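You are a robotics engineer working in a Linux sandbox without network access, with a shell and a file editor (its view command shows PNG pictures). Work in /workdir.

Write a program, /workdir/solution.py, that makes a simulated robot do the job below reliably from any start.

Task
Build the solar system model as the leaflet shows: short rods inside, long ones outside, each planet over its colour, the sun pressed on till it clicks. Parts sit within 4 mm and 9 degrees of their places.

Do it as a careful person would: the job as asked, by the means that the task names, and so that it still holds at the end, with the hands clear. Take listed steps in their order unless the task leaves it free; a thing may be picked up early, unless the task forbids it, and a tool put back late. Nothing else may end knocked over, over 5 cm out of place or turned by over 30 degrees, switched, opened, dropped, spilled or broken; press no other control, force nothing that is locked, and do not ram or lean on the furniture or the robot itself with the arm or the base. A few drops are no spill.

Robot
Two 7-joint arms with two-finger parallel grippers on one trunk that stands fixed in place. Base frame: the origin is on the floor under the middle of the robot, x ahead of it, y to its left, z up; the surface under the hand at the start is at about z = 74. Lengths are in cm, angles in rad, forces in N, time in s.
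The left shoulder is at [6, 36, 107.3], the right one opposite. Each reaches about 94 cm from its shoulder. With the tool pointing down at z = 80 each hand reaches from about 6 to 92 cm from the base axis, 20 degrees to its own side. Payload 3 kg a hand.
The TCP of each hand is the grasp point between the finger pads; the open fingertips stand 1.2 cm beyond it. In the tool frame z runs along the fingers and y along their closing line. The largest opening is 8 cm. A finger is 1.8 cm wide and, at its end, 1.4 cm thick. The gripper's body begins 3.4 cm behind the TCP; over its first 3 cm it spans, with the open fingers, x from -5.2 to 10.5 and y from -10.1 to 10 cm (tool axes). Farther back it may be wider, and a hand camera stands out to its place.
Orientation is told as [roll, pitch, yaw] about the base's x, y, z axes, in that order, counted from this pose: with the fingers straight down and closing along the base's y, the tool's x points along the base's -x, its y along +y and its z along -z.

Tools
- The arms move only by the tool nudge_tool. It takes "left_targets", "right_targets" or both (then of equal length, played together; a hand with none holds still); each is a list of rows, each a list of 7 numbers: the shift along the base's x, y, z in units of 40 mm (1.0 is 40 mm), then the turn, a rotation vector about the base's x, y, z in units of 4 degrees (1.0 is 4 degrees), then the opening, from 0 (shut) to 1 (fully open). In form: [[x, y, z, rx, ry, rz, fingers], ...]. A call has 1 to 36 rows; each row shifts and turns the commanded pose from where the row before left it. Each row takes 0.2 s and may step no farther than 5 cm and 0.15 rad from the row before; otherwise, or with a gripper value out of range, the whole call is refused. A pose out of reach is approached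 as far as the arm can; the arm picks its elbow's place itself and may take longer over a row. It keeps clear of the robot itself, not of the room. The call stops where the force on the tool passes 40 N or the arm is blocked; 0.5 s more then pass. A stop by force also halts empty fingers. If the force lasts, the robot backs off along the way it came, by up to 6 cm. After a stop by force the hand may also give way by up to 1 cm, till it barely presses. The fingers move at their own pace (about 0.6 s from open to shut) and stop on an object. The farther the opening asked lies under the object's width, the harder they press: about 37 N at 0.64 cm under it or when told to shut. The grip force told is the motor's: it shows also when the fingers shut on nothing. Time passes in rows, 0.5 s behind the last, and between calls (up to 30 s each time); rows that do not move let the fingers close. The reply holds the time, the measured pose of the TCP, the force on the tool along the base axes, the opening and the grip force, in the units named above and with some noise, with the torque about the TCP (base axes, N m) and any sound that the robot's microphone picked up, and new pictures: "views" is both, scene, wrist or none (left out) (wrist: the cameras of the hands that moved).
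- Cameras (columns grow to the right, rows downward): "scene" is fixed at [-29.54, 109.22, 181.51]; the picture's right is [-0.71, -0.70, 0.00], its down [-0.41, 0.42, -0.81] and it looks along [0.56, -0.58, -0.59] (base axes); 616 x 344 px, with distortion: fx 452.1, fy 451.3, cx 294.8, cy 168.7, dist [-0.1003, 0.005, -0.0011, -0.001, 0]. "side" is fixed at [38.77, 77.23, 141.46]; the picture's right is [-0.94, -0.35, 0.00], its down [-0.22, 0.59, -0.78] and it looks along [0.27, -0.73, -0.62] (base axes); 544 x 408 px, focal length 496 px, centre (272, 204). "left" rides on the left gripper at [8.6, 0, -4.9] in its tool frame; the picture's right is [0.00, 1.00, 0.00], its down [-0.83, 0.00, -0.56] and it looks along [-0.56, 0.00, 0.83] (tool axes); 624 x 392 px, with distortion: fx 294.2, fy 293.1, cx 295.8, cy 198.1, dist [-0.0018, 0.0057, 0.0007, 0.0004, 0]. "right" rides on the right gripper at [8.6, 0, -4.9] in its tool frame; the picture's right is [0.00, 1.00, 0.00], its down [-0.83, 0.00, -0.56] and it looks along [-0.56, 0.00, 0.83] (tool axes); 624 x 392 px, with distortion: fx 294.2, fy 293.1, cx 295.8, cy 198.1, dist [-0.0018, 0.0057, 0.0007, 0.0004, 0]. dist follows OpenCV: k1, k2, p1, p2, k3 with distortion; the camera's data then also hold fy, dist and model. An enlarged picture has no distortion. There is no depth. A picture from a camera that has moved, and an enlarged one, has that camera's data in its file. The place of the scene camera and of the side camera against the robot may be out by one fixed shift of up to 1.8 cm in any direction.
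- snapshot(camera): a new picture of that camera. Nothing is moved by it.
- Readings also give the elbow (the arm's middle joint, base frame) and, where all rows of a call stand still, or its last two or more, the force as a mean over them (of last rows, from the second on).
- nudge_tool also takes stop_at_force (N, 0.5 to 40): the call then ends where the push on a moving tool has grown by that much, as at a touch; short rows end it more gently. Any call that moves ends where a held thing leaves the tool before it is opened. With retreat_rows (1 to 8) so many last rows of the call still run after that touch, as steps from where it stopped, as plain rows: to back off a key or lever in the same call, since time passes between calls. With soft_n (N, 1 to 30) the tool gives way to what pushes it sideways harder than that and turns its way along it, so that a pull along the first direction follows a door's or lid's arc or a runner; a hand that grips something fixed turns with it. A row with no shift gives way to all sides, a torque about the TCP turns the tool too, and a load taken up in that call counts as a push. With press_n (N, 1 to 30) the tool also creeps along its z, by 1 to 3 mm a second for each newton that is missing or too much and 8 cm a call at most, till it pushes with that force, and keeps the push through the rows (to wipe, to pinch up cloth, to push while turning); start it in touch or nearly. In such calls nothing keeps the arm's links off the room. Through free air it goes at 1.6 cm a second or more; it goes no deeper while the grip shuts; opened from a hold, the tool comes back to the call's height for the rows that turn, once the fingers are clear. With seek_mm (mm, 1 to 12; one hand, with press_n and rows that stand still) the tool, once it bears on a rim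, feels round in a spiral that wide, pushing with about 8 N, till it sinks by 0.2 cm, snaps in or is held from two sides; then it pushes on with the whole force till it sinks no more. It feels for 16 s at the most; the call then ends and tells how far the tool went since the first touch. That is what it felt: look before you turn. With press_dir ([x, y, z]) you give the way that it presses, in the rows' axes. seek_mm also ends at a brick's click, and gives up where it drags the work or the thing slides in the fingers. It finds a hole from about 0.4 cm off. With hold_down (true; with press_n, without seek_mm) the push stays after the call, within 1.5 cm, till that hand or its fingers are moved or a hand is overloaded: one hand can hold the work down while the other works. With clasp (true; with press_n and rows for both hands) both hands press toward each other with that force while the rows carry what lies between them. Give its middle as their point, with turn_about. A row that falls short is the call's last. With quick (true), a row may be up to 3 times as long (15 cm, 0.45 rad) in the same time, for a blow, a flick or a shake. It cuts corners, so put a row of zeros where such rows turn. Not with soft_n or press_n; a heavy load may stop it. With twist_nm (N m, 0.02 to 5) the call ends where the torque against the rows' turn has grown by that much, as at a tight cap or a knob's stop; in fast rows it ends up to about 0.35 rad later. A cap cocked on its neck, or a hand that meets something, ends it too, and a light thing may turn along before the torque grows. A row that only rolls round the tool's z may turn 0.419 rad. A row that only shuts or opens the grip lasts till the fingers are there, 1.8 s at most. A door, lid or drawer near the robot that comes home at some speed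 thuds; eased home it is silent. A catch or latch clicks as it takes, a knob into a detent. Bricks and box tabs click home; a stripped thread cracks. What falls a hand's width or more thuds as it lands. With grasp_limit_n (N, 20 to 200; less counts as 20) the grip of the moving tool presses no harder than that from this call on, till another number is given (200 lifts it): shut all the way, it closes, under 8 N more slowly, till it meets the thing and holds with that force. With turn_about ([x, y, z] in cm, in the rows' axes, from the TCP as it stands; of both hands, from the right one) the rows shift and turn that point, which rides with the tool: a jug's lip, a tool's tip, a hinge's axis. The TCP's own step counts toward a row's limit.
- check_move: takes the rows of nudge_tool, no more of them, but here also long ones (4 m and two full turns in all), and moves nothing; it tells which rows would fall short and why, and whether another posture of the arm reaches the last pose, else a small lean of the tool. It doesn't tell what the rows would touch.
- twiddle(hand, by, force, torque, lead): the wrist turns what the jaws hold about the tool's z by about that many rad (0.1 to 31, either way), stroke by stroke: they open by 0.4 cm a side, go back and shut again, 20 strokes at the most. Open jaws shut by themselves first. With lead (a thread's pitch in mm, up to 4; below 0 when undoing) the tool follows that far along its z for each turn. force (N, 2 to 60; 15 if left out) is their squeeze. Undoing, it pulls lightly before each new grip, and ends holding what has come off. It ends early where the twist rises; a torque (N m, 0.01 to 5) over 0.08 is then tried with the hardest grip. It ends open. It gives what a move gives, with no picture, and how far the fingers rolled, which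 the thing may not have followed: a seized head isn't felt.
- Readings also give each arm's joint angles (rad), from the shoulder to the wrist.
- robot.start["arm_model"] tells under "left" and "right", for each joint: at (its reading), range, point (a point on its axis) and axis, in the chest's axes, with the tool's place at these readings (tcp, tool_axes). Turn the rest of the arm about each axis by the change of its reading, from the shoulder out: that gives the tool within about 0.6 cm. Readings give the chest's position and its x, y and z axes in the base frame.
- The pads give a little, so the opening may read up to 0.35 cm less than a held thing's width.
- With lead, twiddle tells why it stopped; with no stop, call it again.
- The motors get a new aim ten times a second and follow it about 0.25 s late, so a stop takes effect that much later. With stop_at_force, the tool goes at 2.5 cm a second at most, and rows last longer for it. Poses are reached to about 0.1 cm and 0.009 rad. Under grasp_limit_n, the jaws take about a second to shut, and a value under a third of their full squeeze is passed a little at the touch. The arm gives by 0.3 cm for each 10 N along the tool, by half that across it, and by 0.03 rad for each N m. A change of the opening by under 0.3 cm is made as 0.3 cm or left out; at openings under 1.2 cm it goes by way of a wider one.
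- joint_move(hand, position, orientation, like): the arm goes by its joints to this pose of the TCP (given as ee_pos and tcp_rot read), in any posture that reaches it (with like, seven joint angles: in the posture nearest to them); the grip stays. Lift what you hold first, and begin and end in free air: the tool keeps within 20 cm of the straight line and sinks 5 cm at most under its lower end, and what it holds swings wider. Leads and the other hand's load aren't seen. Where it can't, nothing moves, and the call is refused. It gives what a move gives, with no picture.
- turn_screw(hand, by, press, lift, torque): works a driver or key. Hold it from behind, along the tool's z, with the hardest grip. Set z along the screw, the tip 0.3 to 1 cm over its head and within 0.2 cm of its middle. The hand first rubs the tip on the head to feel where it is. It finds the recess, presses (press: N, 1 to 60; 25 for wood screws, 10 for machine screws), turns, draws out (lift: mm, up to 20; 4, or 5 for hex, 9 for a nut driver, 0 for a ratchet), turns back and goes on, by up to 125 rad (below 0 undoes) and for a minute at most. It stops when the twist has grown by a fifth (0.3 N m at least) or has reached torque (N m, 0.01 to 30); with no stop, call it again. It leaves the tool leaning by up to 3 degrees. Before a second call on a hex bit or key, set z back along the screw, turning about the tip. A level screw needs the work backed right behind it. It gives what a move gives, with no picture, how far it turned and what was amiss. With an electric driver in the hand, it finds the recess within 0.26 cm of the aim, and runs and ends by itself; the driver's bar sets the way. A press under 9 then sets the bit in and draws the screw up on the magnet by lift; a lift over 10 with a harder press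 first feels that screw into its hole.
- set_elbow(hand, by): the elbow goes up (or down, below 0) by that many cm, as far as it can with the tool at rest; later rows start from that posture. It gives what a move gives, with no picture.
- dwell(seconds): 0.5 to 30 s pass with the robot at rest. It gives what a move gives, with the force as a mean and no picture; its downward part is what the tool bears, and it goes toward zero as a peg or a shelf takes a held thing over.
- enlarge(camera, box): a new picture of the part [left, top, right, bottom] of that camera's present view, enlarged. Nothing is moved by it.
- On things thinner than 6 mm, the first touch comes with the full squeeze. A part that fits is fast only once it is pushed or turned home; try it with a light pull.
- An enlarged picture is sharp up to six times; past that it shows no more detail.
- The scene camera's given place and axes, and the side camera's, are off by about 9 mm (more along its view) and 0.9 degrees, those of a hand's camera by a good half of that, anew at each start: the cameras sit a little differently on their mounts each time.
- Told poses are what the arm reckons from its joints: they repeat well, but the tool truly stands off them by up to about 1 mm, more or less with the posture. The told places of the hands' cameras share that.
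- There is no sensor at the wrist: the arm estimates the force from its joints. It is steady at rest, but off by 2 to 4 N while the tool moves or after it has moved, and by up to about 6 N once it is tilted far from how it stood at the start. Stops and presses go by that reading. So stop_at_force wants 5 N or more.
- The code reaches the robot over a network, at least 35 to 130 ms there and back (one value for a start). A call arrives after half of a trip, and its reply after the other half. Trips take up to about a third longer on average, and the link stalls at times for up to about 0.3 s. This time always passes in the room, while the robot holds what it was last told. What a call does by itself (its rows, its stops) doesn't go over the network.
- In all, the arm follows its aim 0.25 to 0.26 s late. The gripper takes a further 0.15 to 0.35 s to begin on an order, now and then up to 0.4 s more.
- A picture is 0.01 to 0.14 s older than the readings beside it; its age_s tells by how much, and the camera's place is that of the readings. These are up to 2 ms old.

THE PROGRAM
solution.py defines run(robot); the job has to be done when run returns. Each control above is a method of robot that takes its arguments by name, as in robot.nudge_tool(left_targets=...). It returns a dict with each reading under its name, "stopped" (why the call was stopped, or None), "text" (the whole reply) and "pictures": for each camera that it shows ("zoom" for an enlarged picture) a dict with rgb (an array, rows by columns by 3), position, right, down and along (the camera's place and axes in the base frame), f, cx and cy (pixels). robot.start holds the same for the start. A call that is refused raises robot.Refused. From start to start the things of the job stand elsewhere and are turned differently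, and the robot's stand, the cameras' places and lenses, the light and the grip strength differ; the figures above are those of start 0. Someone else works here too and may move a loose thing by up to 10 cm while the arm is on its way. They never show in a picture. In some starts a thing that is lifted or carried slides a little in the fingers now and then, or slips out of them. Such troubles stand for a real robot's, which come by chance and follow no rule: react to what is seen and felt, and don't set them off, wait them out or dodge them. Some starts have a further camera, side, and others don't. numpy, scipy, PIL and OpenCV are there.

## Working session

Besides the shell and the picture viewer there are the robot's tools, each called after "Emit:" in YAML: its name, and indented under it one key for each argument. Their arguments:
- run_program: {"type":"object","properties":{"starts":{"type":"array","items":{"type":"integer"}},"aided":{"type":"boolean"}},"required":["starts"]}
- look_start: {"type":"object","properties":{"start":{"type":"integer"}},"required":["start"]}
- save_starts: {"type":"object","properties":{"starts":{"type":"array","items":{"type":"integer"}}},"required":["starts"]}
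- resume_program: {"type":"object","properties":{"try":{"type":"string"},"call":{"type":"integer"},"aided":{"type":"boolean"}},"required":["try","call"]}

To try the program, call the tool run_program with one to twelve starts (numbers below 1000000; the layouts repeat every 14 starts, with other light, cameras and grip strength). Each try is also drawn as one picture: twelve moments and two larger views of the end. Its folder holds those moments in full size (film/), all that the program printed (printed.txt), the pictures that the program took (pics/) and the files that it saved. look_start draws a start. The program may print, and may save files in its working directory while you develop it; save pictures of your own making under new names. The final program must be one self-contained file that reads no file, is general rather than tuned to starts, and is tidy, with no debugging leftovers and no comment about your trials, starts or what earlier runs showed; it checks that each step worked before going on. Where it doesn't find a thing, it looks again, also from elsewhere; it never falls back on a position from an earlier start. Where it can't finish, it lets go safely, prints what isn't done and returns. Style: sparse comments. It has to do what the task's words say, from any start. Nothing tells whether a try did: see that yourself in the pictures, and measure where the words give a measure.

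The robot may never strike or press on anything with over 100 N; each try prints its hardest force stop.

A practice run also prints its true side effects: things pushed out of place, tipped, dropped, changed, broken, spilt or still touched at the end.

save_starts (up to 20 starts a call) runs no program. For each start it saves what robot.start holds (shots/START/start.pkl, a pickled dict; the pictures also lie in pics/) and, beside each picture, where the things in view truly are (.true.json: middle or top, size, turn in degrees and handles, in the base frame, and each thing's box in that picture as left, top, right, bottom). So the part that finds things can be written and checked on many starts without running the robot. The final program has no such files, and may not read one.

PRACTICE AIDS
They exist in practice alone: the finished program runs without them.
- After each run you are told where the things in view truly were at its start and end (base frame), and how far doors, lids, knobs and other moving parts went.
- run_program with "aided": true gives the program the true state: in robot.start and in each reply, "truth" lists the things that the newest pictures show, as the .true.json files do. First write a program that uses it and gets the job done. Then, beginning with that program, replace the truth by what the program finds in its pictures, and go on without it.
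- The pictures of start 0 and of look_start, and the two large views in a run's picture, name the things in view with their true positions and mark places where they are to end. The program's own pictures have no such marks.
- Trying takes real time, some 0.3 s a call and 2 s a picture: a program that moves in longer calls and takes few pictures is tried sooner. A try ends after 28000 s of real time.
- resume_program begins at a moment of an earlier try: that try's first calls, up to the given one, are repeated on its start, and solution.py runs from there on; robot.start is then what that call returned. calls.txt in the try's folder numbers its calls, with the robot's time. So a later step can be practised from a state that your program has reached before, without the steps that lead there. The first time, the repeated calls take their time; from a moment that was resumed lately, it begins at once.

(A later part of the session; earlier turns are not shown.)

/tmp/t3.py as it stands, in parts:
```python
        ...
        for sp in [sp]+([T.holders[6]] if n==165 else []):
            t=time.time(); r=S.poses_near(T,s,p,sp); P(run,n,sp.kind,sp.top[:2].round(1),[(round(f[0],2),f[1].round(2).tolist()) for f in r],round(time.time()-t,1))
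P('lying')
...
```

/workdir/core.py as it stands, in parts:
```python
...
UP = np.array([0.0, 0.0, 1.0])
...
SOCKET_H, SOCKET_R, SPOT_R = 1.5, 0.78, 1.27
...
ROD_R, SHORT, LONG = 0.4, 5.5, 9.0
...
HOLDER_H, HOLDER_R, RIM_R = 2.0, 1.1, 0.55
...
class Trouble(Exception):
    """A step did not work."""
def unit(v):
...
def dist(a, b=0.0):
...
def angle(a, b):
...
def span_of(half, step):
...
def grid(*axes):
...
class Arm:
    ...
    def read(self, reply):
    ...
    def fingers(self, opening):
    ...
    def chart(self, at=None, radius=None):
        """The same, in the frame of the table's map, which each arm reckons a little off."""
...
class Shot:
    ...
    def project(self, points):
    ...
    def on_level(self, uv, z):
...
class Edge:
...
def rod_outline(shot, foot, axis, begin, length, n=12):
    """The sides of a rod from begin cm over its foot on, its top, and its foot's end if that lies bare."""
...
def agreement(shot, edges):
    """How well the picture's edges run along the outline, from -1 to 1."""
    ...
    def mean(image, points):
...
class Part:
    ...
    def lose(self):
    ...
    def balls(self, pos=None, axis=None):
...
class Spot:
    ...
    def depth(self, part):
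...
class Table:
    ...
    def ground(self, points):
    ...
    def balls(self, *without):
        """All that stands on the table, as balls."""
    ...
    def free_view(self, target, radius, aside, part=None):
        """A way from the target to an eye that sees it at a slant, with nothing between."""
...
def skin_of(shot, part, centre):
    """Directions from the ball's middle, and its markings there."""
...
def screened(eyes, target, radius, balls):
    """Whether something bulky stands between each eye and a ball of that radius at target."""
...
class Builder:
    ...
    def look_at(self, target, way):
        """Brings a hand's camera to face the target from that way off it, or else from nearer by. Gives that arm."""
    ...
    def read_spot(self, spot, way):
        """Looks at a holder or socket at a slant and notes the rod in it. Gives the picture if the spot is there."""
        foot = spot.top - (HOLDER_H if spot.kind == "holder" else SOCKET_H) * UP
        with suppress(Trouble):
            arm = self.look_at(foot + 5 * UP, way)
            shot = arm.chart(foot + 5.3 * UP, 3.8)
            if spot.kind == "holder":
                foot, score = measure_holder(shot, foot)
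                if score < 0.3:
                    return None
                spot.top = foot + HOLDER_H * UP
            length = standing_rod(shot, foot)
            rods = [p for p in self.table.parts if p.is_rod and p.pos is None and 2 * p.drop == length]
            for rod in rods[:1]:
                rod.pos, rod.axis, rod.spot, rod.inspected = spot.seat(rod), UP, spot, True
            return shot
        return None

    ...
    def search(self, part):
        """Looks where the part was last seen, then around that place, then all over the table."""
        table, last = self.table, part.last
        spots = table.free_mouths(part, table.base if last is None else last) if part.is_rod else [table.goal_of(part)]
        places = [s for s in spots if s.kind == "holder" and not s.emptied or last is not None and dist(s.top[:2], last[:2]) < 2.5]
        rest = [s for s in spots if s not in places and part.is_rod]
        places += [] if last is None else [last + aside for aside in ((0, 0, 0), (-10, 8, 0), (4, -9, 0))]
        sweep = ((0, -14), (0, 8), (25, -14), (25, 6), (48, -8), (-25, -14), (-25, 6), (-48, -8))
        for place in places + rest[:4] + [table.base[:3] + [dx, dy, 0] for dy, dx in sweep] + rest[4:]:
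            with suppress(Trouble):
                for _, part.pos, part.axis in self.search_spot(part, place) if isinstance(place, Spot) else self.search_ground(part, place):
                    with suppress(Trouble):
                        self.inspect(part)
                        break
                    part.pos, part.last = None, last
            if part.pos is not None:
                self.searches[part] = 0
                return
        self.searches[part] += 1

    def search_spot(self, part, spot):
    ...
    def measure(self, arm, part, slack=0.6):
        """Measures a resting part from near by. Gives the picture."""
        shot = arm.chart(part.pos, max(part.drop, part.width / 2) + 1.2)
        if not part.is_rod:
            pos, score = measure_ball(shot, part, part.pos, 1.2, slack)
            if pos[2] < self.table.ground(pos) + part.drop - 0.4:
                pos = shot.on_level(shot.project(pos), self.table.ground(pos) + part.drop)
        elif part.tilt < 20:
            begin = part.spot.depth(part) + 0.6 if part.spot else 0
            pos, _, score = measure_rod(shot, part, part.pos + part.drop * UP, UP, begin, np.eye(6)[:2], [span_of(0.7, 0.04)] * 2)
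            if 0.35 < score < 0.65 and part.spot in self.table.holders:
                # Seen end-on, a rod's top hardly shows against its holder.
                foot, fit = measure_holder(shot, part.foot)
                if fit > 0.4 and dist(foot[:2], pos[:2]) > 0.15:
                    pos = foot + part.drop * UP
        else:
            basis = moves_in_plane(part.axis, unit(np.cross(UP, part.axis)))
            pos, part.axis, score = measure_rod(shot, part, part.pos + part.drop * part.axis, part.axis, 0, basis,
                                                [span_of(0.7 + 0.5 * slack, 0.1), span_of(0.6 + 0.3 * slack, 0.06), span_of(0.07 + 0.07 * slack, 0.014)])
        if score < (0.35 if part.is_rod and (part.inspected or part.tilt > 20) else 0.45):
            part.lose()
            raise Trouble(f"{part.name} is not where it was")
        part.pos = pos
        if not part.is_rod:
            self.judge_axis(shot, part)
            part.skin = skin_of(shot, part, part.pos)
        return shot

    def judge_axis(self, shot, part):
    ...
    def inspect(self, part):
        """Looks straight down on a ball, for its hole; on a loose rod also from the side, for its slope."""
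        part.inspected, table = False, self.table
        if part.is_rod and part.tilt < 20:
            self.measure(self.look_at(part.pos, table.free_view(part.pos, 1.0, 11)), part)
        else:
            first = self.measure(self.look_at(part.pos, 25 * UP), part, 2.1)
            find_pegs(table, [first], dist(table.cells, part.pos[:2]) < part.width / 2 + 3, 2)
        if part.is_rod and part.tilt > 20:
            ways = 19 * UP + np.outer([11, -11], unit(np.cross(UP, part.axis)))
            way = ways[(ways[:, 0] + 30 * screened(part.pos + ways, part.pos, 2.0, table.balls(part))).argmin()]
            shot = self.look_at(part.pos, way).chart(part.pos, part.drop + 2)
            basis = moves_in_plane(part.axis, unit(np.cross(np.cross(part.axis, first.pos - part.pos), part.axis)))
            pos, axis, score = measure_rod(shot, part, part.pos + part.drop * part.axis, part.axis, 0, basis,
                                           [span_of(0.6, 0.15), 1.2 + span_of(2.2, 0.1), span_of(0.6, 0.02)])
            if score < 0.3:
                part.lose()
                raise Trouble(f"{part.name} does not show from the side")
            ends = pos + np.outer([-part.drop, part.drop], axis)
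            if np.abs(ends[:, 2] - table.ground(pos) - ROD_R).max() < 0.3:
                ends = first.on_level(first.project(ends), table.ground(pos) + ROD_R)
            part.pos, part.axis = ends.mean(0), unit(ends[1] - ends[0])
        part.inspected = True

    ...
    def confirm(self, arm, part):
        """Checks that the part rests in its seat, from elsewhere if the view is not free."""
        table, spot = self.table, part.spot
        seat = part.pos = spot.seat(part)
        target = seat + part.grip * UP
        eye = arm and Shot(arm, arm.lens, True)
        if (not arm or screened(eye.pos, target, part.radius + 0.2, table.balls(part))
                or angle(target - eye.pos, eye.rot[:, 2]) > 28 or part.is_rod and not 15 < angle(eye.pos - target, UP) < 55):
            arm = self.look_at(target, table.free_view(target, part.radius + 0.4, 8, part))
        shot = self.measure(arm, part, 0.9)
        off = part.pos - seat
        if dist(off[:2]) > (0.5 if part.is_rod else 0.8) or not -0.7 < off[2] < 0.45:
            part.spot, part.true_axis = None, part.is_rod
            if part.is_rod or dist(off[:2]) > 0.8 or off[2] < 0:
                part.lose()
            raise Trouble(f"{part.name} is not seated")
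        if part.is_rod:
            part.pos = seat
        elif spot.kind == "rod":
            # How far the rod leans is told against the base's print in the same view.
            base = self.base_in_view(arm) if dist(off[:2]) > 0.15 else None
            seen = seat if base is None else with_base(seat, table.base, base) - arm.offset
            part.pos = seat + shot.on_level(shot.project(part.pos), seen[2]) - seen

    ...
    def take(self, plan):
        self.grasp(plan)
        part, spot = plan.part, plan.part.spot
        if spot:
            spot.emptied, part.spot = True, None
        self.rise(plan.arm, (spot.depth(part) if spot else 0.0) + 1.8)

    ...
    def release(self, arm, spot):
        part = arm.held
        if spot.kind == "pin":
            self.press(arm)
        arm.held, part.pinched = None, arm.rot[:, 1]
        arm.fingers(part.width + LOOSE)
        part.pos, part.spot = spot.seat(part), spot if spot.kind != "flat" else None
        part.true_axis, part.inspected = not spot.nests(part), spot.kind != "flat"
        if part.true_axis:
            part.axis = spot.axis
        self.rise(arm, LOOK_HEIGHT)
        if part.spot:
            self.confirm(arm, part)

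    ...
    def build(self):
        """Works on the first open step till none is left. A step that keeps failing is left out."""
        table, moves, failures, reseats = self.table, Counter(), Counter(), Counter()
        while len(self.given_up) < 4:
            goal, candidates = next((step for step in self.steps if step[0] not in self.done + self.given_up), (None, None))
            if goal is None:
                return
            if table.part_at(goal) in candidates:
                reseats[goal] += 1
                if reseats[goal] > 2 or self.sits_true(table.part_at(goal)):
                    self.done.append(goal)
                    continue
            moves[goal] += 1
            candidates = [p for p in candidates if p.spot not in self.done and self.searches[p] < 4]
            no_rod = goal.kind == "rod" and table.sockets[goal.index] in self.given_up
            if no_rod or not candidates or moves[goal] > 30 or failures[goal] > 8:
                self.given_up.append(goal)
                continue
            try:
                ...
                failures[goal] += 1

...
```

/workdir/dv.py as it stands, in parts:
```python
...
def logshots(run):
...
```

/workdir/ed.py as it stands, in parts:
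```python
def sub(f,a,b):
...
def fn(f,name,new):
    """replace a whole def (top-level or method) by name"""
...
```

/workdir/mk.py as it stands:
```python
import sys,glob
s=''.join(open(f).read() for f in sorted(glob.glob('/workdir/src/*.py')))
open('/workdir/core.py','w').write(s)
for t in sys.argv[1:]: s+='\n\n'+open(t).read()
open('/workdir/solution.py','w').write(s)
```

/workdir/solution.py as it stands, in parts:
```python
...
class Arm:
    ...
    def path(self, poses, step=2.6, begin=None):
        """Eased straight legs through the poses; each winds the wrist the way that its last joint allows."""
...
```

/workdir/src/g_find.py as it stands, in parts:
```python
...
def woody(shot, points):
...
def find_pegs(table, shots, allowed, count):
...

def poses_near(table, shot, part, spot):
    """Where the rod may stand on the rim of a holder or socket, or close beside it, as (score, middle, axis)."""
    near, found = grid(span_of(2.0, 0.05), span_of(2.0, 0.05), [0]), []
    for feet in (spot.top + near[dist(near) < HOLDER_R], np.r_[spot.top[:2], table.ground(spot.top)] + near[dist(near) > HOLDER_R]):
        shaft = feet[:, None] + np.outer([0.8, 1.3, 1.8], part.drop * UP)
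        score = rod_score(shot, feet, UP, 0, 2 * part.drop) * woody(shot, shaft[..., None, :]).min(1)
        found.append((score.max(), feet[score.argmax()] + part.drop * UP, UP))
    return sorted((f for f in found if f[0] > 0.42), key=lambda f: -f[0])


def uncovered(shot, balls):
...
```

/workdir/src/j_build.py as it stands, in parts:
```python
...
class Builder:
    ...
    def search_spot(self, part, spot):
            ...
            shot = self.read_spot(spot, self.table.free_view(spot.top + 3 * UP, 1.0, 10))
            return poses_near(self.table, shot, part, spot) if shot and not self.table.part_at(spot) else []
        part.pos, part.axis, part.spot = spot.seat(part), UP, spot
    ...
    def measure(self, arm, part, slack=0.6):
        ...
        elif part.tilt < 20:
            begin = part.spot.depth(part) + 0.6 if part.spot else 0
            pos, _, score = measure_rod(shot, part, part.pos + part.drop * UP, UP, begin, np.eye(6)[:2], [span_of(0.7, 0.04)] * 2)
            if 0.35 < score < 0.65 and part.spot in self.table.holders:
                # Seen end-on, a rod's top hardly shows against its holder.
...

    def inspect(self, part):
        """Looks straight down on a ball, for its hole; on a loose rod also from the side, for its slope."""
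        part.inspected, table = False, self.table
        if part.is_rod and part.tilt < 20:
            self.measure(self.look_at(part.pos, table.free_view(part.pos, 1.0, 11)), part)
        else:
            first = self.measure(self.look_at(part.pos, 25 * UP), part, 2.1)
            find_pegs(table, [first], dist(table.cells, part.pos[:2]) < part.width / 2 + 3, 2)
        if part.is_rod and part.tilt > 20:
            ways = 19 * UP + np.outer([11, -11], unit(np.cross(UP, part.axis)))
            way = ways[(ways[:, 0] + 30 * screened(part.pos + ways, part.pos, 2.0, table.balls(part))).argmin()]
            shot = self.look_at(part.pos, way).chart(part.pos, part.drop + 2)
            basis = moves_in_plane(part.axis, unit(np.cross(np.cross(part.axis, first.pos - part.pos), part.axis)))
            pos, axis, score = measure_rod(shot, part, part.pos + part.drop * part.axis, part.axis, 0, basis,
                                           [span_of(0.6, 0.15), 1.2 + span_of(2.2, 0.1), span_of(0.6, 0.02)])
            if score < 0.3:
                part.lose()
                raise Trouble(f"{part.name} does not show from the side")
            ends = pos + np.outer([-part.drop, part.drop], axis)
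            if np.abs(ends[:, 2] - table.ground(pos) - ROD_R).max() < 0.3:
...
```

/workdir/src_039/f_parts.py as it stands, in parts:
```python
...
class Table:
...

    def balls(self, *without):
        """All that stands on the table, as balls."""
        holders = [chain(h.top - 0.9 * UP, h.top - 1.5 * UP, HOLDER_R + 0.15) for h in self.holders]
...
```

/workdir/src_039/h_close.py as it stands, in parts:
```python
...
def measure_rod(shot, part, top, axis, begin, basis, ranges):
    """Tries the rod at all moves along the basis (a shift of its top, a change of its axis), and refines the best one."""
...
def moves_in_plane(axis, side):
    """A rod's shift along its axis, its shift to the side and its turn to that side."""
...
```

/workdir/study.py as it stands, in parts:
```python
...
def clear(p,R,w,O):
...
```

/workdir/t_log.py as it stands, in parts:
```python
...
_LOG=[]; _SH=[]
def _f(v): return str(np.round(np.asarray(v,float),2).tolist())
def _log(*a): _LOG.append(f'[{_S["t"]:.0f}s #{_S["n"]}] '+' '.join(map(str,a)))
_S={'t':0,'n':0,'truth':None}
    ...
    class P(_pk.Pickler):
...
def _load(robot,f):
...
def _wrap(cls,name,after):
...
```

View /tmp/m.png

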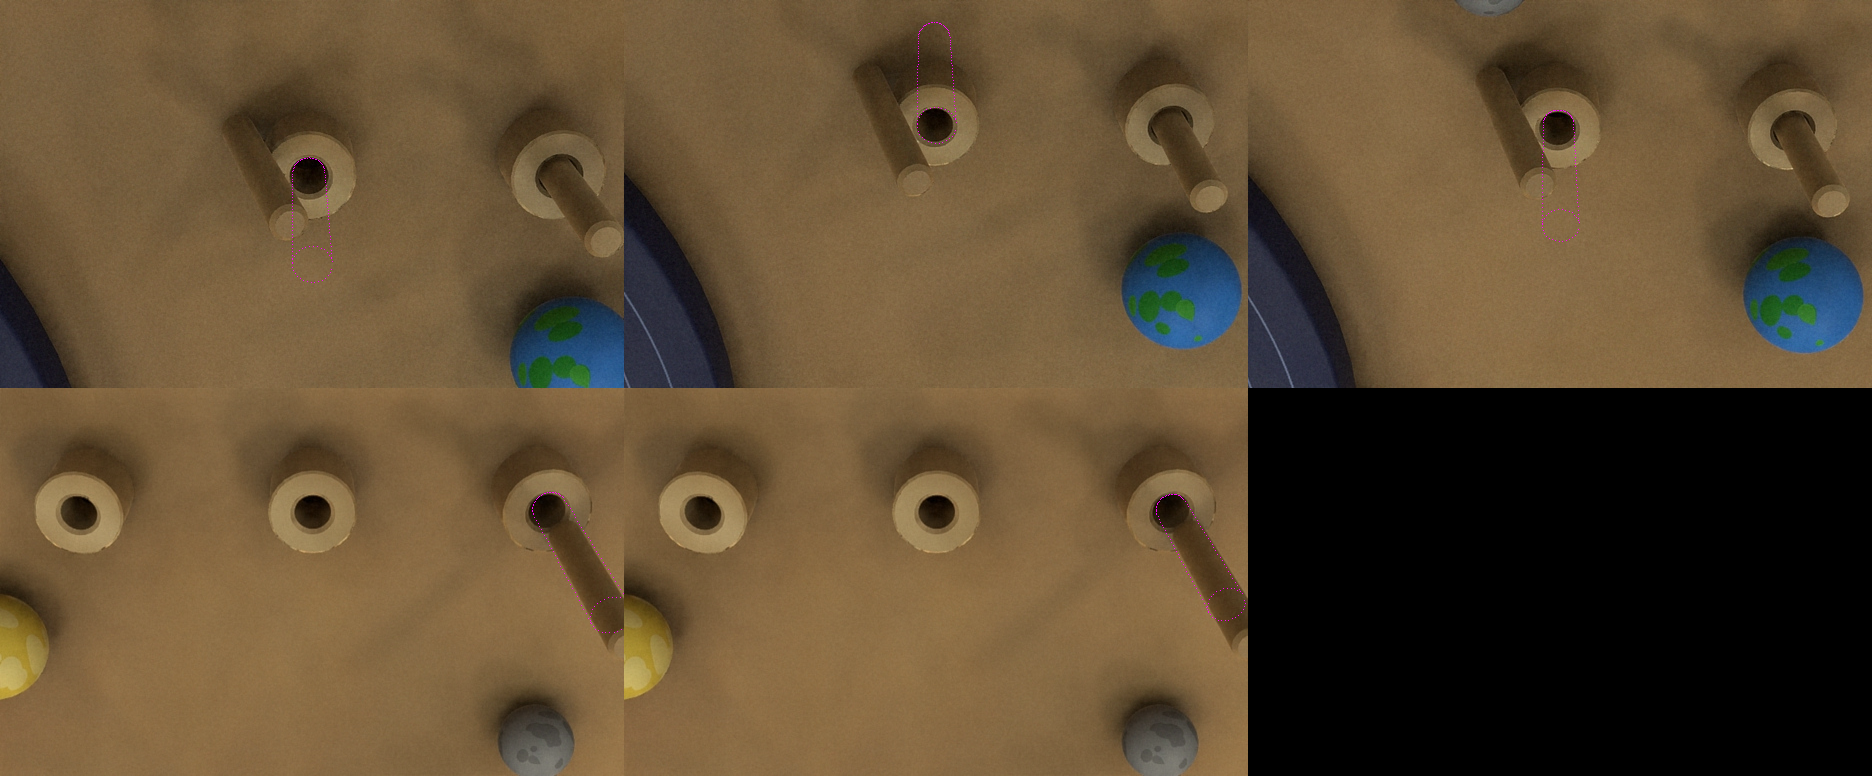

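```bash
cd /workdir; cat t_drop.py; cat > /tmp/e.py <<'EOF'
from ed import *
fn('g_find.py','poses_near','''
def poses_near(table, shot, part, spot):
    """Where the rod may stand on the rim of a holder or socket, or close beside it, as (score, middle, axis)."""
    near, found = grid(span_of(2.0, 0.05), span_of(2.0, 0.05), [0]), []
    for feet in (spot.top + near[dist(near) < HOLDER_R], np.r_[spot.top[:2], table.ground(spot.top)] + near[dist(near) > HOLDER_R]):
        sides, top = (np.maximum(agreement(shot, [edge]), 0) for edge in rod_outline(shot, feet, UP, 1.0, 2 * part.drop))
        score = np.sqrt(sides * top) * (woody(shot, feet[:, None] + np.outer([1.2, 1.5, 1.8], part.drop * UP)) > 0.3)
        found.append((score.max(), feet[score.argmax()] + part.drop * UP, UP))
    return sorted((f for f in found if f[0] > 0.35), key=lambda f: -f[0])
''')
sub(J,'"""Measures a resting part from near by. Gives the picture."""','"""Measures a resting part from near by. Gives the picture and the score."""')
sub(J,'''            part.skin = skin_of(shot, part, part.pos)
        return shot
''','''            part.skin = skin_of(shot, part, part.pos)
        return shot, score
''')
sub(J,'first = self.measure(self.look_at(part.pos, 25 * UP), part, 2.1)','first, seen = self.measure(self.look_at(part.pos, 25 * UP), part, 2.1)')
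sub(J,'shot = self.measure(arm, part, 0.9)','shot, _ = self.measure(arm, part, 0.9)')
sub(J,'''            if score < 0.3:
                part.lose()
                raise Trouble(f"{part.name} does not show from the side")
''','''            if score < max(0.3, 1.0 - seen):
                part.lose()
                raise Trouble(f"{part.name} does not show from the side")
''')
sub(J,'''            if np.abs(ends[:, 2] - table.ground(pos) - ROD_R).max() < 0.3:
''','''            # A shadow can feign a slope, so a sloping rod is looked at again in the fingers.
            part.doubtful = ends[:, 2].max() > table.ground(pos) + ROD_R + 0.3
            if not part.doubtful:
''')
sub(J,'arm.held, part.pinched = None, arm.rot[:, 1]','arm.held, part.pinched = None, None if part.is_rod else arm.rot[:, 1]')
sub(J,'''            if part.pos is not None:
                self.searches[part] = 0
                return
        self.searches[part] += 1
''','''            if part.pos is not None:
                break
        self.searches[part] += 1
''')
sub(J,'''        part, spot = plan.part, plan.part.spot
        if spot:
''','''        part, spot = plan.part, plan.part.spot
        self.searches[part] = 0
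        if spot:
''')
sub(J,'and self.searches[p] < 4]','and (p.pos is not None or self.searches[p] < 5)]')
EOF
python3 -c "exec(open('/tmp/e.py').read())"; python3 mk.py t_log.py; python3 /tmp/t3.py 2>&1 | cut -c1-200 | head -20
```

```text
_leave=Builder.leave; _D={'n':0}
def _lv(self,plan):
    if 'r' not in _D:
        _D['r']=r=np.random.default_rng(int(abs(self.table.base[:3]).sum()*1e6)%2**31); _D['at']={int(r.integers(3,10)),int(r.integers(11,19))}
    _D['n']+=1; r=_D['r']
    if _D['n'] in _D['at'] and plan.spot.on_base:
        arm=plan.arm; pos,rot=self.hover(plan,replace(plan.spot,top=plan.spot.top+arm.offset))
        with suppress(Trouble): self.travel(arm,pos+np.r_[r.uniform(-3,1),r.uniform(-2,2),r.uniform(2,4)],rot)
        if arm.held:
            _log('HARNESS drop',arm.held.name,_f(arm.held.pos)); arm.fingers(arm.held.width+1.5); arm.fingers(0)
        self.check(arm,{'stopped':None})
        if not arm.held: return
    _leave(self,plan)
Builder.leave=_lv
039_start101 194 holder [68.6 22.1] [] 0.1
039_start101 224 socket [69.   7.1] [] 0.0
039_start101 230 socket [77.9  8.6] [(np.float64(0.36), [76.04, 8.62, 79.06])] 0.0
039_start101 236 socket [84.9 13.2] [] 0.0
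039_start101 239 socket [73.4  1. ] [] 0.0
039_start101 355 holder [68.6 22.1] [] 0.0
039_start101 358 socket [69.   7.1] [] 0.0
039_start101 364 socket [84.9 13.2] [(np.float64(0.36), [83.42, 13.21, 79.06])] 0.0
039_start101 367 socket [77.9  8.6] [] 0.0
039_start101 422 socket [73.4  1. ] [] 0.0
039_start101 425 socket [88.5  2.8] [] 0.0
039_start101 191 holder [68.6 22.1] [] 0.0
038_start91 165 holder [68.6 27.8] [] 0.0
038_start91 165 holder [68.6 33.6] [(np.float64(0.52), [69.44, 34.37, 77.27]), (np.float64(0.49), [68.99, 34.02, 79.27])] 0.0
038_start91 245 holder [68.6 27.8] [] 0.0
038_start91 315 holder [68.6 27.8] [] 0.0
038_start90 100 socket [77.9  3.6] [] 0.0
lying
029_start36 [0.41, 0.69] [0.34, 0.47]
030_start39 [0.8, 0.67] [0.77, 0.56]
```

```bash
cd /workdir; cat > /tmp/e.py <<'EOF'
from ed import *
fn('g_find.py','poses_near','''
def poses_near(shot, part, spot):
    """Where the rod may stand on the rim of a holder or socket, or close beside it, as (score, middle, axis)."""
    moves = grid(span_of(2.2, 0.06), span_of(2.2, 0.06), span_of(0.2, 0.05))
    tops = spot.top + (2 * part.drop - 1) * UP + moves * [1, 1, 0]
    axes = unit(UP + moves[:, 2:] * unit(np.cross(UP, spot.top - shot.pos)))
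    sides, top = (np.maximum(agreement(shot, [edge]), 0) for edge in rod_outline(shot, tops - 4 * axes, axes, 0.3, 4))
    score = np.sqrt(sides * top) * (woody(shot, tops[:, None] - np.arange(4)[:, None] * axes[:, None]) > 0.3)
    k = score.argmax()
    return [(score[k], tops[k] - part.drop * axes[k], axes[k])] if score[k] > 0.42 else []
''')
sub(J,'poses_near(self.table, shot, part, spot)','poses_near(shot, part, spot)')
sub(J,'''            begin = part.spot.depth(part) + 0.6 if part.spot else 0
            pos, _, score = measure_rod(shot, part, part.pos + part.drop * UP, UP, begin, np.eye(6)[:2], [span_of(0.7, 0.04)] * 2)
''','''            begin, ranges = part.spot.depth(part) + 0.6 if part.spot else 1.5, [span_of(0.7, 0.04)] * 2
            ranges += [] if part.inspected or part.spot else [span_of(0.2, 0.04)]
            basis = np.r_[np.eye(6)[:2], [[0, 0, 0, *unit(np.cross(UP, part.pos - shot.pos))]]]
            pos, part.axis, score = measure_rod(shot, part, part.pos + part.drop * part.axis, part.axis, begin, basis[:len(ranges)], ranges)
''')
fn(J,'inspect','''
    def inspect(self, part):
        """Looks straight down on a ball, for its hole; on a loose rod from two sides, for its height and slope."""
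        part.inspected, table = False, self.table
        standing = part.is_rod and part.tilt < 20
        first, score = self.measure(self.look_at(part.pos, table.free_view(part.pos, 1.0, 11) if standing else 25 * UP), part, 2.1)
        if not standing:
            find_pegs(table, [first], dist(table.cells, part.pos[:2]) < part.width / 2 + 3, 2)
        if part.is_rod and not part.spot:
            ways = 19 * UP + np.outer([11, -11], unit(np.cross(part.axis, first.pos - part.pos) * [1, 1, 0]))
            way = ways[(ways[:, 0] + 30 * screened(part.pos + ways, part.pos, 2.0, table.balls(part))).argmin()]
            pos, axis, second = rod_from_side(table, first, self.look_at(part.pos, way).chart(part.pos, part.drop + 2), part)
            if second < max(0.3, 1.0 - score):
                part.lose()
                raise Trouble(f"{part.name} does not show from the side")
            # A shadow can feign a slope, so a sloping rod is looked at again in the fingers.
            part.pos, part.axis, part.doubtful = pos, axis, 0.01 < abs(axis[2]) < 1
        part.inspected = True
''')
open('/workdir/src/h_close.py','a').write('''

def rod_from_side(table, first, second, part):
    """The second picture tells how near to the first one's camera the rod is, and how it slopes that way."""
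    top, standing = part.pos + part.drop * part.axis, part.tilt < 20
    basis = moves_in_plane(part.axis, unit(np.cross(np.cross(part.axis, first.pos - top), part.axis)))
    basis[1, :3] = unit(first.pos - top)
    ranges = ([span_of(0.2, 0.1), span_of(2.6, 0.08), span_of(0.24, 0.02)] if standing else
              [span_of(0.6, 0.15), 1.2 + span_of(2.2, 0.1), span_of(0.6, 0.02)])
    pos, axis, score = measure_rod(second, part, top, part.axis, 1.5 * standing, basis, ranges)
    ends, ground = pos + np.outer([-part.drop, part.drop], axis), table.ground(pos)
    if angle(axis, UP) < 4:
        top = first.on_level(first.project(ends[1]), ground + 2 * part.drop) if ends[0, 2] < ground + 0.5 else ends[1]
        return top - part.drop * UP, UP, score
    if ends[:, 2].max() < ground + ROD_R + 0.3:
        ends = first.on_level(first.project(ends), ground + ROD_R)
    return ends.mean(0), unit(ends[1] - ends[0]), score
''')
EOF
python3 -c "exec(open('/tmp/e.py').read())"; python3 mk.py t_log.py; sed -i 's/S.poses_near(T,s,p,sp)/S.poses_near(s,p,sp)/; s/f\[1\].round(2).tolist())/f[1].round(2).tolist(),f[2].round(2).tolist())/' /tmp/t3.py; python3 /tmp/t3.py 2>&1 | cut -c1-200 | head -18; grep -n "axis" src/j_build.py | grep -n "part.axis\b" | head -40
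```

```text
039_start101 194 holder [68.6 22.1] [(np.float64(0.56), [66.59, 21.53, 78.31], [-0.01, 0.2, 0.98])] 0.4
039_start101 224 socket [69.   7.1] [(np.float64(0.45), [67.22, 7.0, 79.56], [0.0, 0.0, 1.0])] 0.2
039_start101 230 socket [77.9  8.6] [(np.float64(0.48), [76.09, 8.36, 79.56], [-0.0, 0.05, 1.0])] 0.2
039_start101 236 socket [84.9 13.2] [] 0.2
039_start101 239 socket [73.4  1. ] [(np.float64(0.5), [71.5, 0.85, 79.56], [-0.0, 0.05, 1.0])] 0.2
039_start101 355 holder [68.6 22.1] [(np.float64(0.47), [66.53, 21.47, 78.31], [-0.01, 0.2, 0.98])] 0.2
039_start101 358 socket [69.   7.1] [(np.float64(0.5), [67.1, 7.0, 79.56], [0.0, 0.0, 1.0])] 0.2
039_start101 364 socket [84.9 13.2] [(np.float64(0.44), [83.14, 13.28, 79.56], [-0.0, -0.05, 1.0])] 0.2
039_start101 367 socket [77.9  8.6] [(np.float64(0.49), [76.02, 8.64, 79.56], [0.0, -0.05, 1.0])] 0.2
039_start101 422 socket [73.4  1. ] [(np.float64(0.43), [71.55, 0.97, 79.56], [0.0, 0.05, 1.0])] 0.2
039_start101 425 socket [88.5  2.8] [(np.float64(0.47), [86.7, 2.81, 79.56], [0.0, 0.0, 1.0])] 0.2
039_start101 191 holder [68.6 22.1] [(np.float64(0.56), [66.9, 21.53, 78.31], [-0.01, 0.2, 0.98])] 0.2
038_start91 165 holder [68.6 27.8] [] 0.2
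038_start91 165 holder [68.6 33.6] [(np.float64(0.52), [68.96, 33.93, 78.27], [-0.03, 0.04, 1.0])] 0.2
038_start91 245 holder [68.6 27.8] [] 0.2
038_start91 315 holder [68.6 27.8] [] 0.2
038_start90 100 socket [77.9  3.6] [] 0.2
lying
1:173:                part.pos, part.axis = pos, UP
3:225:                for _, part.pos, part.axis in self.search_spot(part, place) if isinstance(place, Spot) else self.search_ground(part, place):
4:239:        part.pos, part.axis, part.spot = spot.seat(part), UP, spot
5:261:            pos, part.axis, score = measure_rod(shot, part, part.pos + part.drop * part.axis, part.axis, begin, basis[:len(ranges)], ranges)
6:268:            basis = moves_in_plane(part.axis, unit(np.cross(UP, part.axis)))
7:269:            pos, part.axis, score = measure_rod(shot, part, part.pos + part.drop * part.axis, part.axis, 0, basis,
10:281:        axis, way = axis_of(shot, part, part.pos, part.axis), unit(part.pos - shot.pos)
13:285:            axis = UP if not nested and (part.axis @ way > 0.7 or not part.inspected) else part.axis
15:287:        part.axis = UP if part.true_axis else axis
17:300:            ways = 19 * UP + np.outer([11, -11], unit(np.cross(part.axis, first.pos - part.pos) * [1, 1, 0]))
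19:307:            part.pos, part.axis, part.doubtful = pos, axis, 0.01 < abs(axis[2]) < 1
28:344:            basis = moves_in_plane(part.axis, np.cross(arm.rot[:, 1], part.axis))
29:345:            pos, axis, score = measure_rod(shot, part, part.foot, -part.axis, 2.2, basis,
33:359:                arm.keep(part.pos, -hole if angle(-hole, part.axis) > 8 else part.axis)
36:417:        axis = part.axis * np.sign(part.axis @ plan.axis)
40:431:        part.axis = plan.axis
41:437:        if dist(part.pos, before) > 0.7 or angle(part.axis, plan.axis) > 12:
46:541:            part.axis = spot.axis
48:681:                part.spot, part.axis = goal, UP
```

```bash
cd /workdir; cat > /tmp/e.py <<'EOF'
from ed import *
sub('g_find.py','''    score = np.sqrt(sides * top) * (woody(shot, tops[:, None] - np.arange(4)[:, None] * axes[:, None]) > 0.3)
''','''    # The mouth itself looks like a rod's top.
    score = np.sqrt(sides * top) * (dist(np.cross(unit(tops - shot.pos), spot.top - shot.pos)) > 0.7)
''')
EOF
python3 -c "exec(open('/tmp/e.py').read())"; python3 mk.py t_log.py; python3 /tmp/t3.py 2>&1 | cut -c1-200 | head -17
cat > /tmp/t5.py <<'EOF'
import sys,re,glob; sys.path.insert(0,'/workdir')
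import solution as S, dv, numpy as np, time
import builtins; P=builtins.print
def shots(run):
    d={s.n:s for s in dv.logshots(run)}
    for s in d.values(): s.__class__=S.Shot
    return d
class A:
    def __init__(s,sh): s.sh=sh
    def chart(s,*a): return s.sh
def go(run,st,ns,pos,ax,d=2.75):
    B=S._load(None,glob.glob(f'/workdir/runs/{run}/state{st}.pkl')[0]); T=B.table; D=shots(run)
    p=[q for q in T.parts if q.pos is None and q.is_rod][0]; p.pos,p.axis=np.array(pos),S.unit(ax); it=iter(ns)
    def la(t,w): P('   way',np.round(w)); return A(D[next(it)])
    B.look_at=la; S._LOG.clear(); t=time.time()
    try: B.inspect(p); P(run,p.pos.round(2),p.axis.round(2),p.doubtful)
    except S.Trouble as e: P(run,e)
    P('   ',[l[12:] for l in S._LOG],round(time.time()-t,1))
go('039_start101',100,(109,112),[75.15,9.25,76.71],[.42,.91,0])
go('039_start101',100,(130,134),[75.05,22.05,74.91],[.87,-.5,0])
go('039_start101',100,(276,279),[64.75,20.65,74.91],[-1,.09,0])
go('039_start101',100,(336,339),[62.93,40.23,74.69],[0,1,0])
go('039_start101',100,(194,191),[66.59, 21.53, 78.31], [-0.01, 0.2, 0.98])
go('039_start101',100,(194,203),[66.59, 21.53, 78.31], [-0.01, 0.2, 0.98])
go('038_start90',93,(107,114),[74.0,7.67,79.1], [0,0,1])
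go('038_start90',93,(107,100),[74.0,7.67,80.1], [0,0,1])
go('038_start95',195,(201,206),[72.54,18.36,79.03], [0,0,1])
go('038_start91',162,(165,174),[68.96, 33.93, 78.27], [0,0,1])
go('038_start91',162,(165,171),[68.96, 33.93, 78.27], [0,0,1])
go('038_start91',162,(165,214),[68.96, 33.93, 78.27], [0,0,1])
EOF
python3 /tmp/t5.py 2>&1 | cut -c1-220
```

```text
039_start101 194 holder [68.6 22.1] [(np.float64(0.48), [67.13, 20.99, 78.31], [-0.01, 0.2, 0.98])] 0.4
039_start101 224 socket [69.   7.1] [(np.float64(0.45), [71.01, 8.57, 79.59], [-0.01, 0.15, 0.99])] 0.2
039_start101 230 socket [77.9  8.6] [(np.float64(0.64), [77.63, 11.2, 79.61], [0.01, -0.2, 0.98])] 0.2
039_start101 236 socket [84.9 13.2] [(np.float64(0.54), [83.34, 11.65, 79.61], [-0.01, -0.2, 0.98])] 0.2
039_start101 239 socket [73.4  1. ] [] 0.2
039_start101 355 holder [68.6 22.1] [(np.float64(0.46), [67.85, 21.23, 78.31], [-0.01, 0.2, 0.98])] 0.2
039_start101 358 socket [69.   7.1] [(np.float64(0.46), [71.02, 8.44, 79.61], [-0.01, 0.2, 0.98])] 0.2
039_start101 364 socket [84.9 13.2] [(np.float64(0.5), [83.39, 11.59, 79.61], [-0.01, -0.2, 0.98])] 0.2
039_start101 367 socket [77.9  8.6] [(np.float64(0.6), [78.53, 8.92, 79.61], [0.01, -0.2, 0.98])] 0.2
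039_start101 422 socket [73.4  1. ] [] 0.2
039_start101 425 socket [88.5  2.8] [] 0.2
039_start101 191 holder [68.6 22.1] [(np.float64(0.49), [67.86, 21.17, 78.31], [-0.01, 0.2, 0.98])] 0.2
038_start91 165 holder [68.6 27.8] [] 0.2
038_start91 165 holder [68.6 33.6] [(np.float64(0.52), [68.96, 33.93, 78.27], [-0.03, 0.04, 1.0])] 0.2
038_start91 245 holder [68.6 27.8] [] 0.2
038_start91 315 holder [68.6 27.8] [] 0.2
038_start90 100 socket [77.9  3.6] [(np.float64(0.6), [78.79, 6.22, 79.66], [-0.01, -0.2, 0.98])] 0.2
   way [ 0.  0. 25.]
   way [-10.   5.  19.]
039_start101 [75.21  9.29 76.71] [0.41 0.91 0.  ] False
    ['    measure_rod [0.05, 0.08, 0.0] tilt 0.5 0.77', '    measure_rod [-0.01, -0.03, 0.1] tilt 0.0 0.68'] 0.4
   way [ 0.  0. 25.]
   way [ -5. -10.  19.]
039_start101 [75.11 22.   74.91] [ 0.87 -0.49  0.  ] False
    ['    measure_rod [0.08, -0.04, 0.0] tilt 0.5 0.71', '    measure_rod [-0.02, 0.01, 0.3] tilt 0.1 0.52'] 0.5
   way [ 0.  0. 25.]
   way [ -0. -11.  19.]
039_start101 a short rod does not show from the side
    ['    measure_rod [-0.33, -0.35, 0.0] tilt 3.5 0.44', '    measure_rod [-0.03, 0.0, -0.05] tilt 1.0 0.43'] 0.5
   way [ 0.  0. 25.]
   way [-11.  -0.  19.]
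039_start101 a short rod does not show from the side
    ['    measure_rod [0.02, 0.08, 0.0] tilt 0.1 0.45', '    measure_rod [-0.0, -0.04, 0.08] tilt 4.5 0.39'] 0.6
   way [-11.   0.  19.]
   way [-5. 10. 19.]
039_start101 [68.53 21.94 75.86] [-0.3   0.05  0.95] True
    ['    measure_rod [-0.05, -0.04, 0.0] tilt 0.1 0.65', '    measure_rod [1.19, 0.05, -2.53] tilt 19.0 0.73'] 0.1
   way [-11.   0.  19.]
   way [-5. 10. 19.]
039_start101 [66.83 21.58 78.05] [-0.05  0.18  0.98] True
    ['    measure_rod [-0.05, -0.04, 0.0] tilt 0.1 0.65', '    measure_rod [0.18, 0.03, -0.26] tilt 2.6 0.45'] 0.1
   way [-11.   0.  19.]
   way [-0. 11. 19.]
038_start90 [74.36  7.54 79.1 ] [0. 0. 1.] False
    ['   measure_rod [-0.05, -0.14, 0.0] tilt 0.2 0.93', '   measure_rod [0.24, 0.01, 0.25] tilt 0.7 0.91'] 0.1
   way [-11.   0.  19.]
   way [-0. 11. 19.]
038_start90 [74.27  7.51 79.1 ] [0. 0. 1.] False
    ['   measure_rod [-0.7, -0.18, 0.0] tilt 0.9 0.92', '   measure_rod [0.71, 0.02, -0.62] tilt 2.0 0.81'] 0.1
   way [-11.   0.  19.]
   way [ -0. -11.  19.]
038_start95 [72.4  18.38 79.03] [0. 0. 1.] False
    ['    measure_rod [-0.04, 0.02, -0.0] tilt 0.2 0.82', '    measure_rod [-0.04, 0.0, -0.09] tilt 0.5 0.88'] 0.1
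   way [-11.   0.  19.]
   way [-6.  9. 19.]
038_start91 [69.04 34.09 77.9 ] [0. 0. 1.] False
    ['    measure_rod [0.06, 0.14, 0.0] tilt 0.7 0.62', '    measure_rod [0.02, 0.01, -0.37] tilt 0.7 0.53'] 0.2
   way [-11.   0.  19.]
   way [-6.  9. 19.]
038_start91 [69.04 34.09 78.57] [0. 0. 1.] False
    ['    measure_rod [0.06, 0.14, 0.0] tilt 0.7 0.62', '    measure_rod [0.02, 0.02, 0.3] tilt 1.1 0.56'] 0.1
   way [-11.   0.  19.]
   way [-6.  9. 19.]
038_start91 [69.13 34.15 78.01] [0. 0. 1.] False
    ['    measure_rod [0.06, 0.14, 0.0] tilt 0.7 0.62', '    measure_rod [0.11, 0.07, -0.26] tilt 0.4 0.57'] 0.1
```

```bash
cd /workdir; cat > /tmp/e.py <<'EOF'
from ed import *
sub('g_find.py','''    # The mouth itself looks like a rod's top.
    score = np.sqrt(sides * top) * (dist(np.cross(unit(tops - shot.pos), spot.top - shot.pos)) > 0.7)
''','''    wooden = woody(shot, (tops[:, None] - np.arange(4)[:, None] * axes[:, None])[..., None, :]).min(1) > 0.2
    # The mouth itself looks like a rod's top.
    score = np.sqrt(sides * top) * wooden * (dist(np.cross(unit(tops - shot.pos), spot.top - shot.pos)) > 0.7)
''')
sub('g_find.py','if score[k] > 0.42 else []','if score[k] > 0.38 else []')
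EOF
python3 -c "exec(open('/tmp/e.py').read())"; python3 mk.py t_log.py; python3 /tmp/t3.py 2>&1 | cut -c1-200 | head -17
sed -i "/^go(/d" /tmp/t5.py; cat >> /tmp/t5.py <<'EOF'
go('039_start101',100,(194,203),[67.86, 21.17, 78.31], [-0.01, 0.2, 0.98])
go('039_start101',100,(191,146+51),[67.86, 21.17, 78.31], [-0.01, 0.2, 0.98])
go('039_start101',100,(194,200),[67.13, 20.99, 78.31], [-0.01, 0.2, 0.98])
go('038_start91',162,(174,171),[68.96, 33.93, 78.27], [0,0,1])
go('038_start91',162,(214,171),[68.96, 33.93, 78.27], [0,0,1])
go('038_start91',162,(208,214),[68.96, 33.93, 78.27], [0,0,1])
EOF
python3 /tmp/t5.py 2>&1 | cut -c1-220
```

```text
039_start101 194 holder [68.6 22.1] [(np.float64(0.48), [67.13, 20.99, 78.31], [-0.01, 0.2, 0.98])] 0.4
039_start101 224 socket [69.   7.1] [] 0.3
039_start101 230 socket [77.9  8.6] [] 0.2
039_start101 236 socket [84.9 13.2] [] 0.2
039_start101 239 socket [73.4  1. ] [] 0.2
039_start101 355 holder [68.6 22.1] [(np.float64(0.46), [67.85, 21.23, 78.31], [-0.01, 0.2, 0.98])] 0.2
039_start101 358 socket [69.   7.1] [] 0.2
039_start101 364 socket [84.9 13.2] [] 0.2
039_start101 367 socket [77.9  8.6] [] 0.2
039_start101 422 socket [73.4  1. ] [] 0.2
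039_start101 425 socket [88.5  2.8] [] 0.2
039_start101 191 holder [68.6 22.1] [(np.float64(0.49), [67.86, 21.17, 78.31], [-0.01, 0.2, 0.98])] 0.3
038_start91 165 holder [68.6 27.8] [] 0.2
038_start91 165 holder [68.6 33.6] [(np.float64(0.52), [68.96, 33.93, 78.27], [-0.03, 0.04, 1.0])] 0.2
038_start91 245 holder [68.6 27.8] [] 0.2
038_start91 315 holder [68.6 27.8] [] 0.2
038_start90 100 socket [77.9  3.6] [] 0.2
   way [-11.   0.  19.]
   way [-4. 10. 19.]
039_start101 [68.07 21.1  77.59] [0.02 0.22 0.97] True
    ['    measure_rod [0.02, 0.05, 0.0] tilt 0.6 0.53', '    measure_rod [0.27, -0.05, -0.73] tilt 1.9 0.55'] 0.1
   way [-11.   0.  19.]
   way [-5. 10. 19.]
039_start101 a short rod does not show from the side
    ['    measure_rod [-0.08, 0.02, 0.0] tilt 0.2 0.52', '    measure_rod [-0.27, -0.08, 0.26] tilt 1.5 0.44'] 0.1
   way [-11.   0.  19.]
   way [-5. 10. 19.]
039_start101 a short rod does not show from the side
    ['    measure_rod [-0.59, 0.51, 0.0] tilt 0.2 0.65', '    measure_rod [0.0, -0.0, 0.0] tilt 0.0 0.00'] 0.1
   way [-11.   0.  19.]
   way [-10.  -4.  19.]
038_start91 [69.   34.11 78.7 ] [0. 0. 1.] False
    ['    measure_rod [-0.08, 0.49, -0.0] tilt 0.2 0.76', '    measure_rod [0.12, -0.31, 0.43] tilt 0.3 0.60'] 0.1
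   way [-11.   0.  19.]
   way [ -5. -10.  19.]
038_start91 [69.18 34.1  78.72] [0. 0. 1.] False
    ['    measure_rod [-0.4, 0.51, 0.0] tilt 0.3 0.71', '    measure_rod [0.61, -0.34, 0.45] tilt 3.7 0.57'] 0.1
   way [-11.   0.  19.]
   way [-10.   5.  19.]
038_start91 [69.1  34.15 77.93] [0. 0. 1.] False
    ['    measure_rod [-0.01, -0.05, 0.0] tilt 0.3 0.61', '    measure_rod [0.15, 0.27, -0.34] tilt 0.1 0.58'] 0.1
```

```bash
cd /workdir; cat > /tmp/e.py <<'EOF'
from ed import *
sub('h_close.py','''    if angle(axis, UP) < 4:
        top = first.on_level(first.project(ends[1]), ground + 2 * part.drop) if ends[0, 2] < ground + 0.5 else ends[1]
        return top - part.drop * UP, UP, score
''','''    if standing:
        axis = UP if angle(axis, UP) < 4 else axis
        return pos + axis * (part.drop + (table.footing(ends[0]) - pos[2]) / axis[2]), axis, score
''')
sub('f_parts.py','''    def balls(self, *without):
        """All that stands''','''    def footing(self, point):
        """The height on which a rod stands there: the rim of a holder or socket, or else the ground."""
        rims = [s.top[2] for spots, radius in ((self.holders, HOLDER_R), (self.sockets, SOCKET_R)) for s in spots
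                if 0.2 < dist(s.top[:2], point[:2]) < radius + 0.2]
        return max(rims + [self.ground(point)])

    def balls(self, *without):
        """All that stands''')
EOF
python3 -c "exec(open('/tmp/e.py').read())"; python3 mk.py t_log.py; cat >> /tmp/t5.py <<'EOF'
go('038_start90',93,(107,100),[74.0,7.67,80.1], [0,0,1])
go('038_start95',195,(201,206),[72.54,18.36,79.03], [0,0,1])
EOF
python3 /tmp/t5.py 2>&1 | grep "^03" | cut -c1-220; grep -h -B12 "slipped" runs/03[4589]_start*/log.txt | grep "took\|left the tool\|slipped" | grep -B2 "rod slipped" | cut -c1-100
```

```text
039_start101 [68.06 21.01 77.19] [0.02 0.22 0.97] True
039_start101 a short rod does not show from the side
039_start101 a short rod does not show from the side
038_start91 [69.   34.13 79.27] [0. 0. 1.] False
038_start91 [69.34 34.02 79.27] [0. 0. 1.] False
038_start91 [69.11 34.15 79.27] [0. 0. 1.] False
038_start90 [74.11  7.55 79.1 ] [0. 0. 1.] False
038_start95 [72.43 18.39 79.03] [0. 0. 1.] False
[197s #113]   took 0.69 [-0.82, -0.0, 2.06] [0.42, 0.0, -0.91]
[199s #115]     call right [70.12, 5.31, 85.66] [-0.4, 1.1, 0.3] 0.0 stopped in row 8 (right hand): 
[199s #115] PRINT a short rod slipped from the fingers; trying again
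--
[342s #214] PRINT Mercury slipped from the fingers; trying again
[1032s #547]     call right [67.44, -28.48, 103.28] [-2.5, 0.1, 0.4] 8.0 heard: thud | stopped in ro
[1041s #552] PRINT a long rod slipped from the fingers; trying again
--
[142s #91]   took 0.73 [-0.96, 0.0, 2.06] [0.5, 0.0, -0.87]
[145s #93]     call right [75.94, 4.1, 93.63] [0.3, 2.3, -0.1] 0.0 heard: thud | stopped in row 14 (
[145s #93] PRINT a short rod slipped from the fingers; trying again
--
[279s #160]   took 0.68 [-0.69, -0.0, 2.15] [0.34, 0.0, -0.94]
[281s #162]     call left [69.62, 29.63, 85.61] [-2.0, -0.6, -0.3] 0.0 stopped in row 6 (left hand):
[281s #162] PRINT a short rod slipped from the fingers; trying again
[331s #193]   took 0.69 [-0.68, 0.01, 2.15] [0.34, -0.0, -0.94]
[335s #195]     call left [73.01, 13.8, 85.61] [0.3, 0.4, -0.9] 0.0 stopped in row 17 (left hand): t
[335s #195] PRINT a short rod slipped from the fingers; trying again
--
[154s #97]   took 0.68 [-1.13, 0.01, 1.92] [0.58, -0.0, -0.82]
[160s #100]     call right [75.67, 9.52, 90.53] [0.1, -2.9, 0.6] 0.0 heard: thud | stopped in row 23
[160s #100] PRINT a short rod slipped from the fingers; trying again
[189s #121]   took 0.68 [-0.86, -0.0, 2.12] [0.42, 0.0, -0.91]
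[193s #123]     call left [72.59, 7.63, 86.59] [0.4, 1.2, -1.7] 0.0 stopped in row 16 (left hand): t
[193s #123] PRINT a short rod slipped from the fingers; trying again
```

```bash
cd /workdir; cat > t_rods.py <<'EOF'
_D={'left':None,'dropped':set(),'n':0}
def _armed(self,r,plan):
    if 'r' not in _D: _D['r']=np.random.default_rng(int(abs(self.table.base[:3]).sum()*1e6)%2**31)
    p=plan.part; _D['left']=None
    if p.is_rod and id(p) not in _D['dropped'] and _D['n']<7 and _S['n']<900:
        _D['dropped'].add(id(p))
        if _D['r'].random()<.85: _D['left']=int(_D['r'].integers(1,30))
_wrap(Builder,'take',_armed)
_call=Arm.call
def _c(self,rows,**o):
    if self.held and self.held.is_rod and _D['left'] is not None and not o and len(rows)>4:
        if _D['left']>=len(rows)-4: _D['left']=max(_D['left']-len(rows),0) if len(rows)>30 else int(_D['r'].integers(0,len(rows)-4))
        if _D['left']<len(rows)-4:
            k=_D['left']; _D['left']=None; _D['n']+=1
            rows=[list(r) for r in rows[:k+5]]
            for r in rows[k:]: r[6]=.25
            _call(self,rows); _log('HARNESS drop',self.held.name,_f(self.held.pos))
            r=dict(_call(self,[[0]*7]*2)); r['stopped']='harness'; return r
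    return _call(self,rows,**o)
Arm.call=_c
_leaflet=Builder.leaflet
Builder.leaflet=lambda s:_leaflet(s)[:13]
Builder.audit=lambda s:None
EOF
python3 mk.py t_log.py t_rods.py; python3 -c "import solution"; rm -rf src_040; cp -r src src_040
```

```text
(no output)
```

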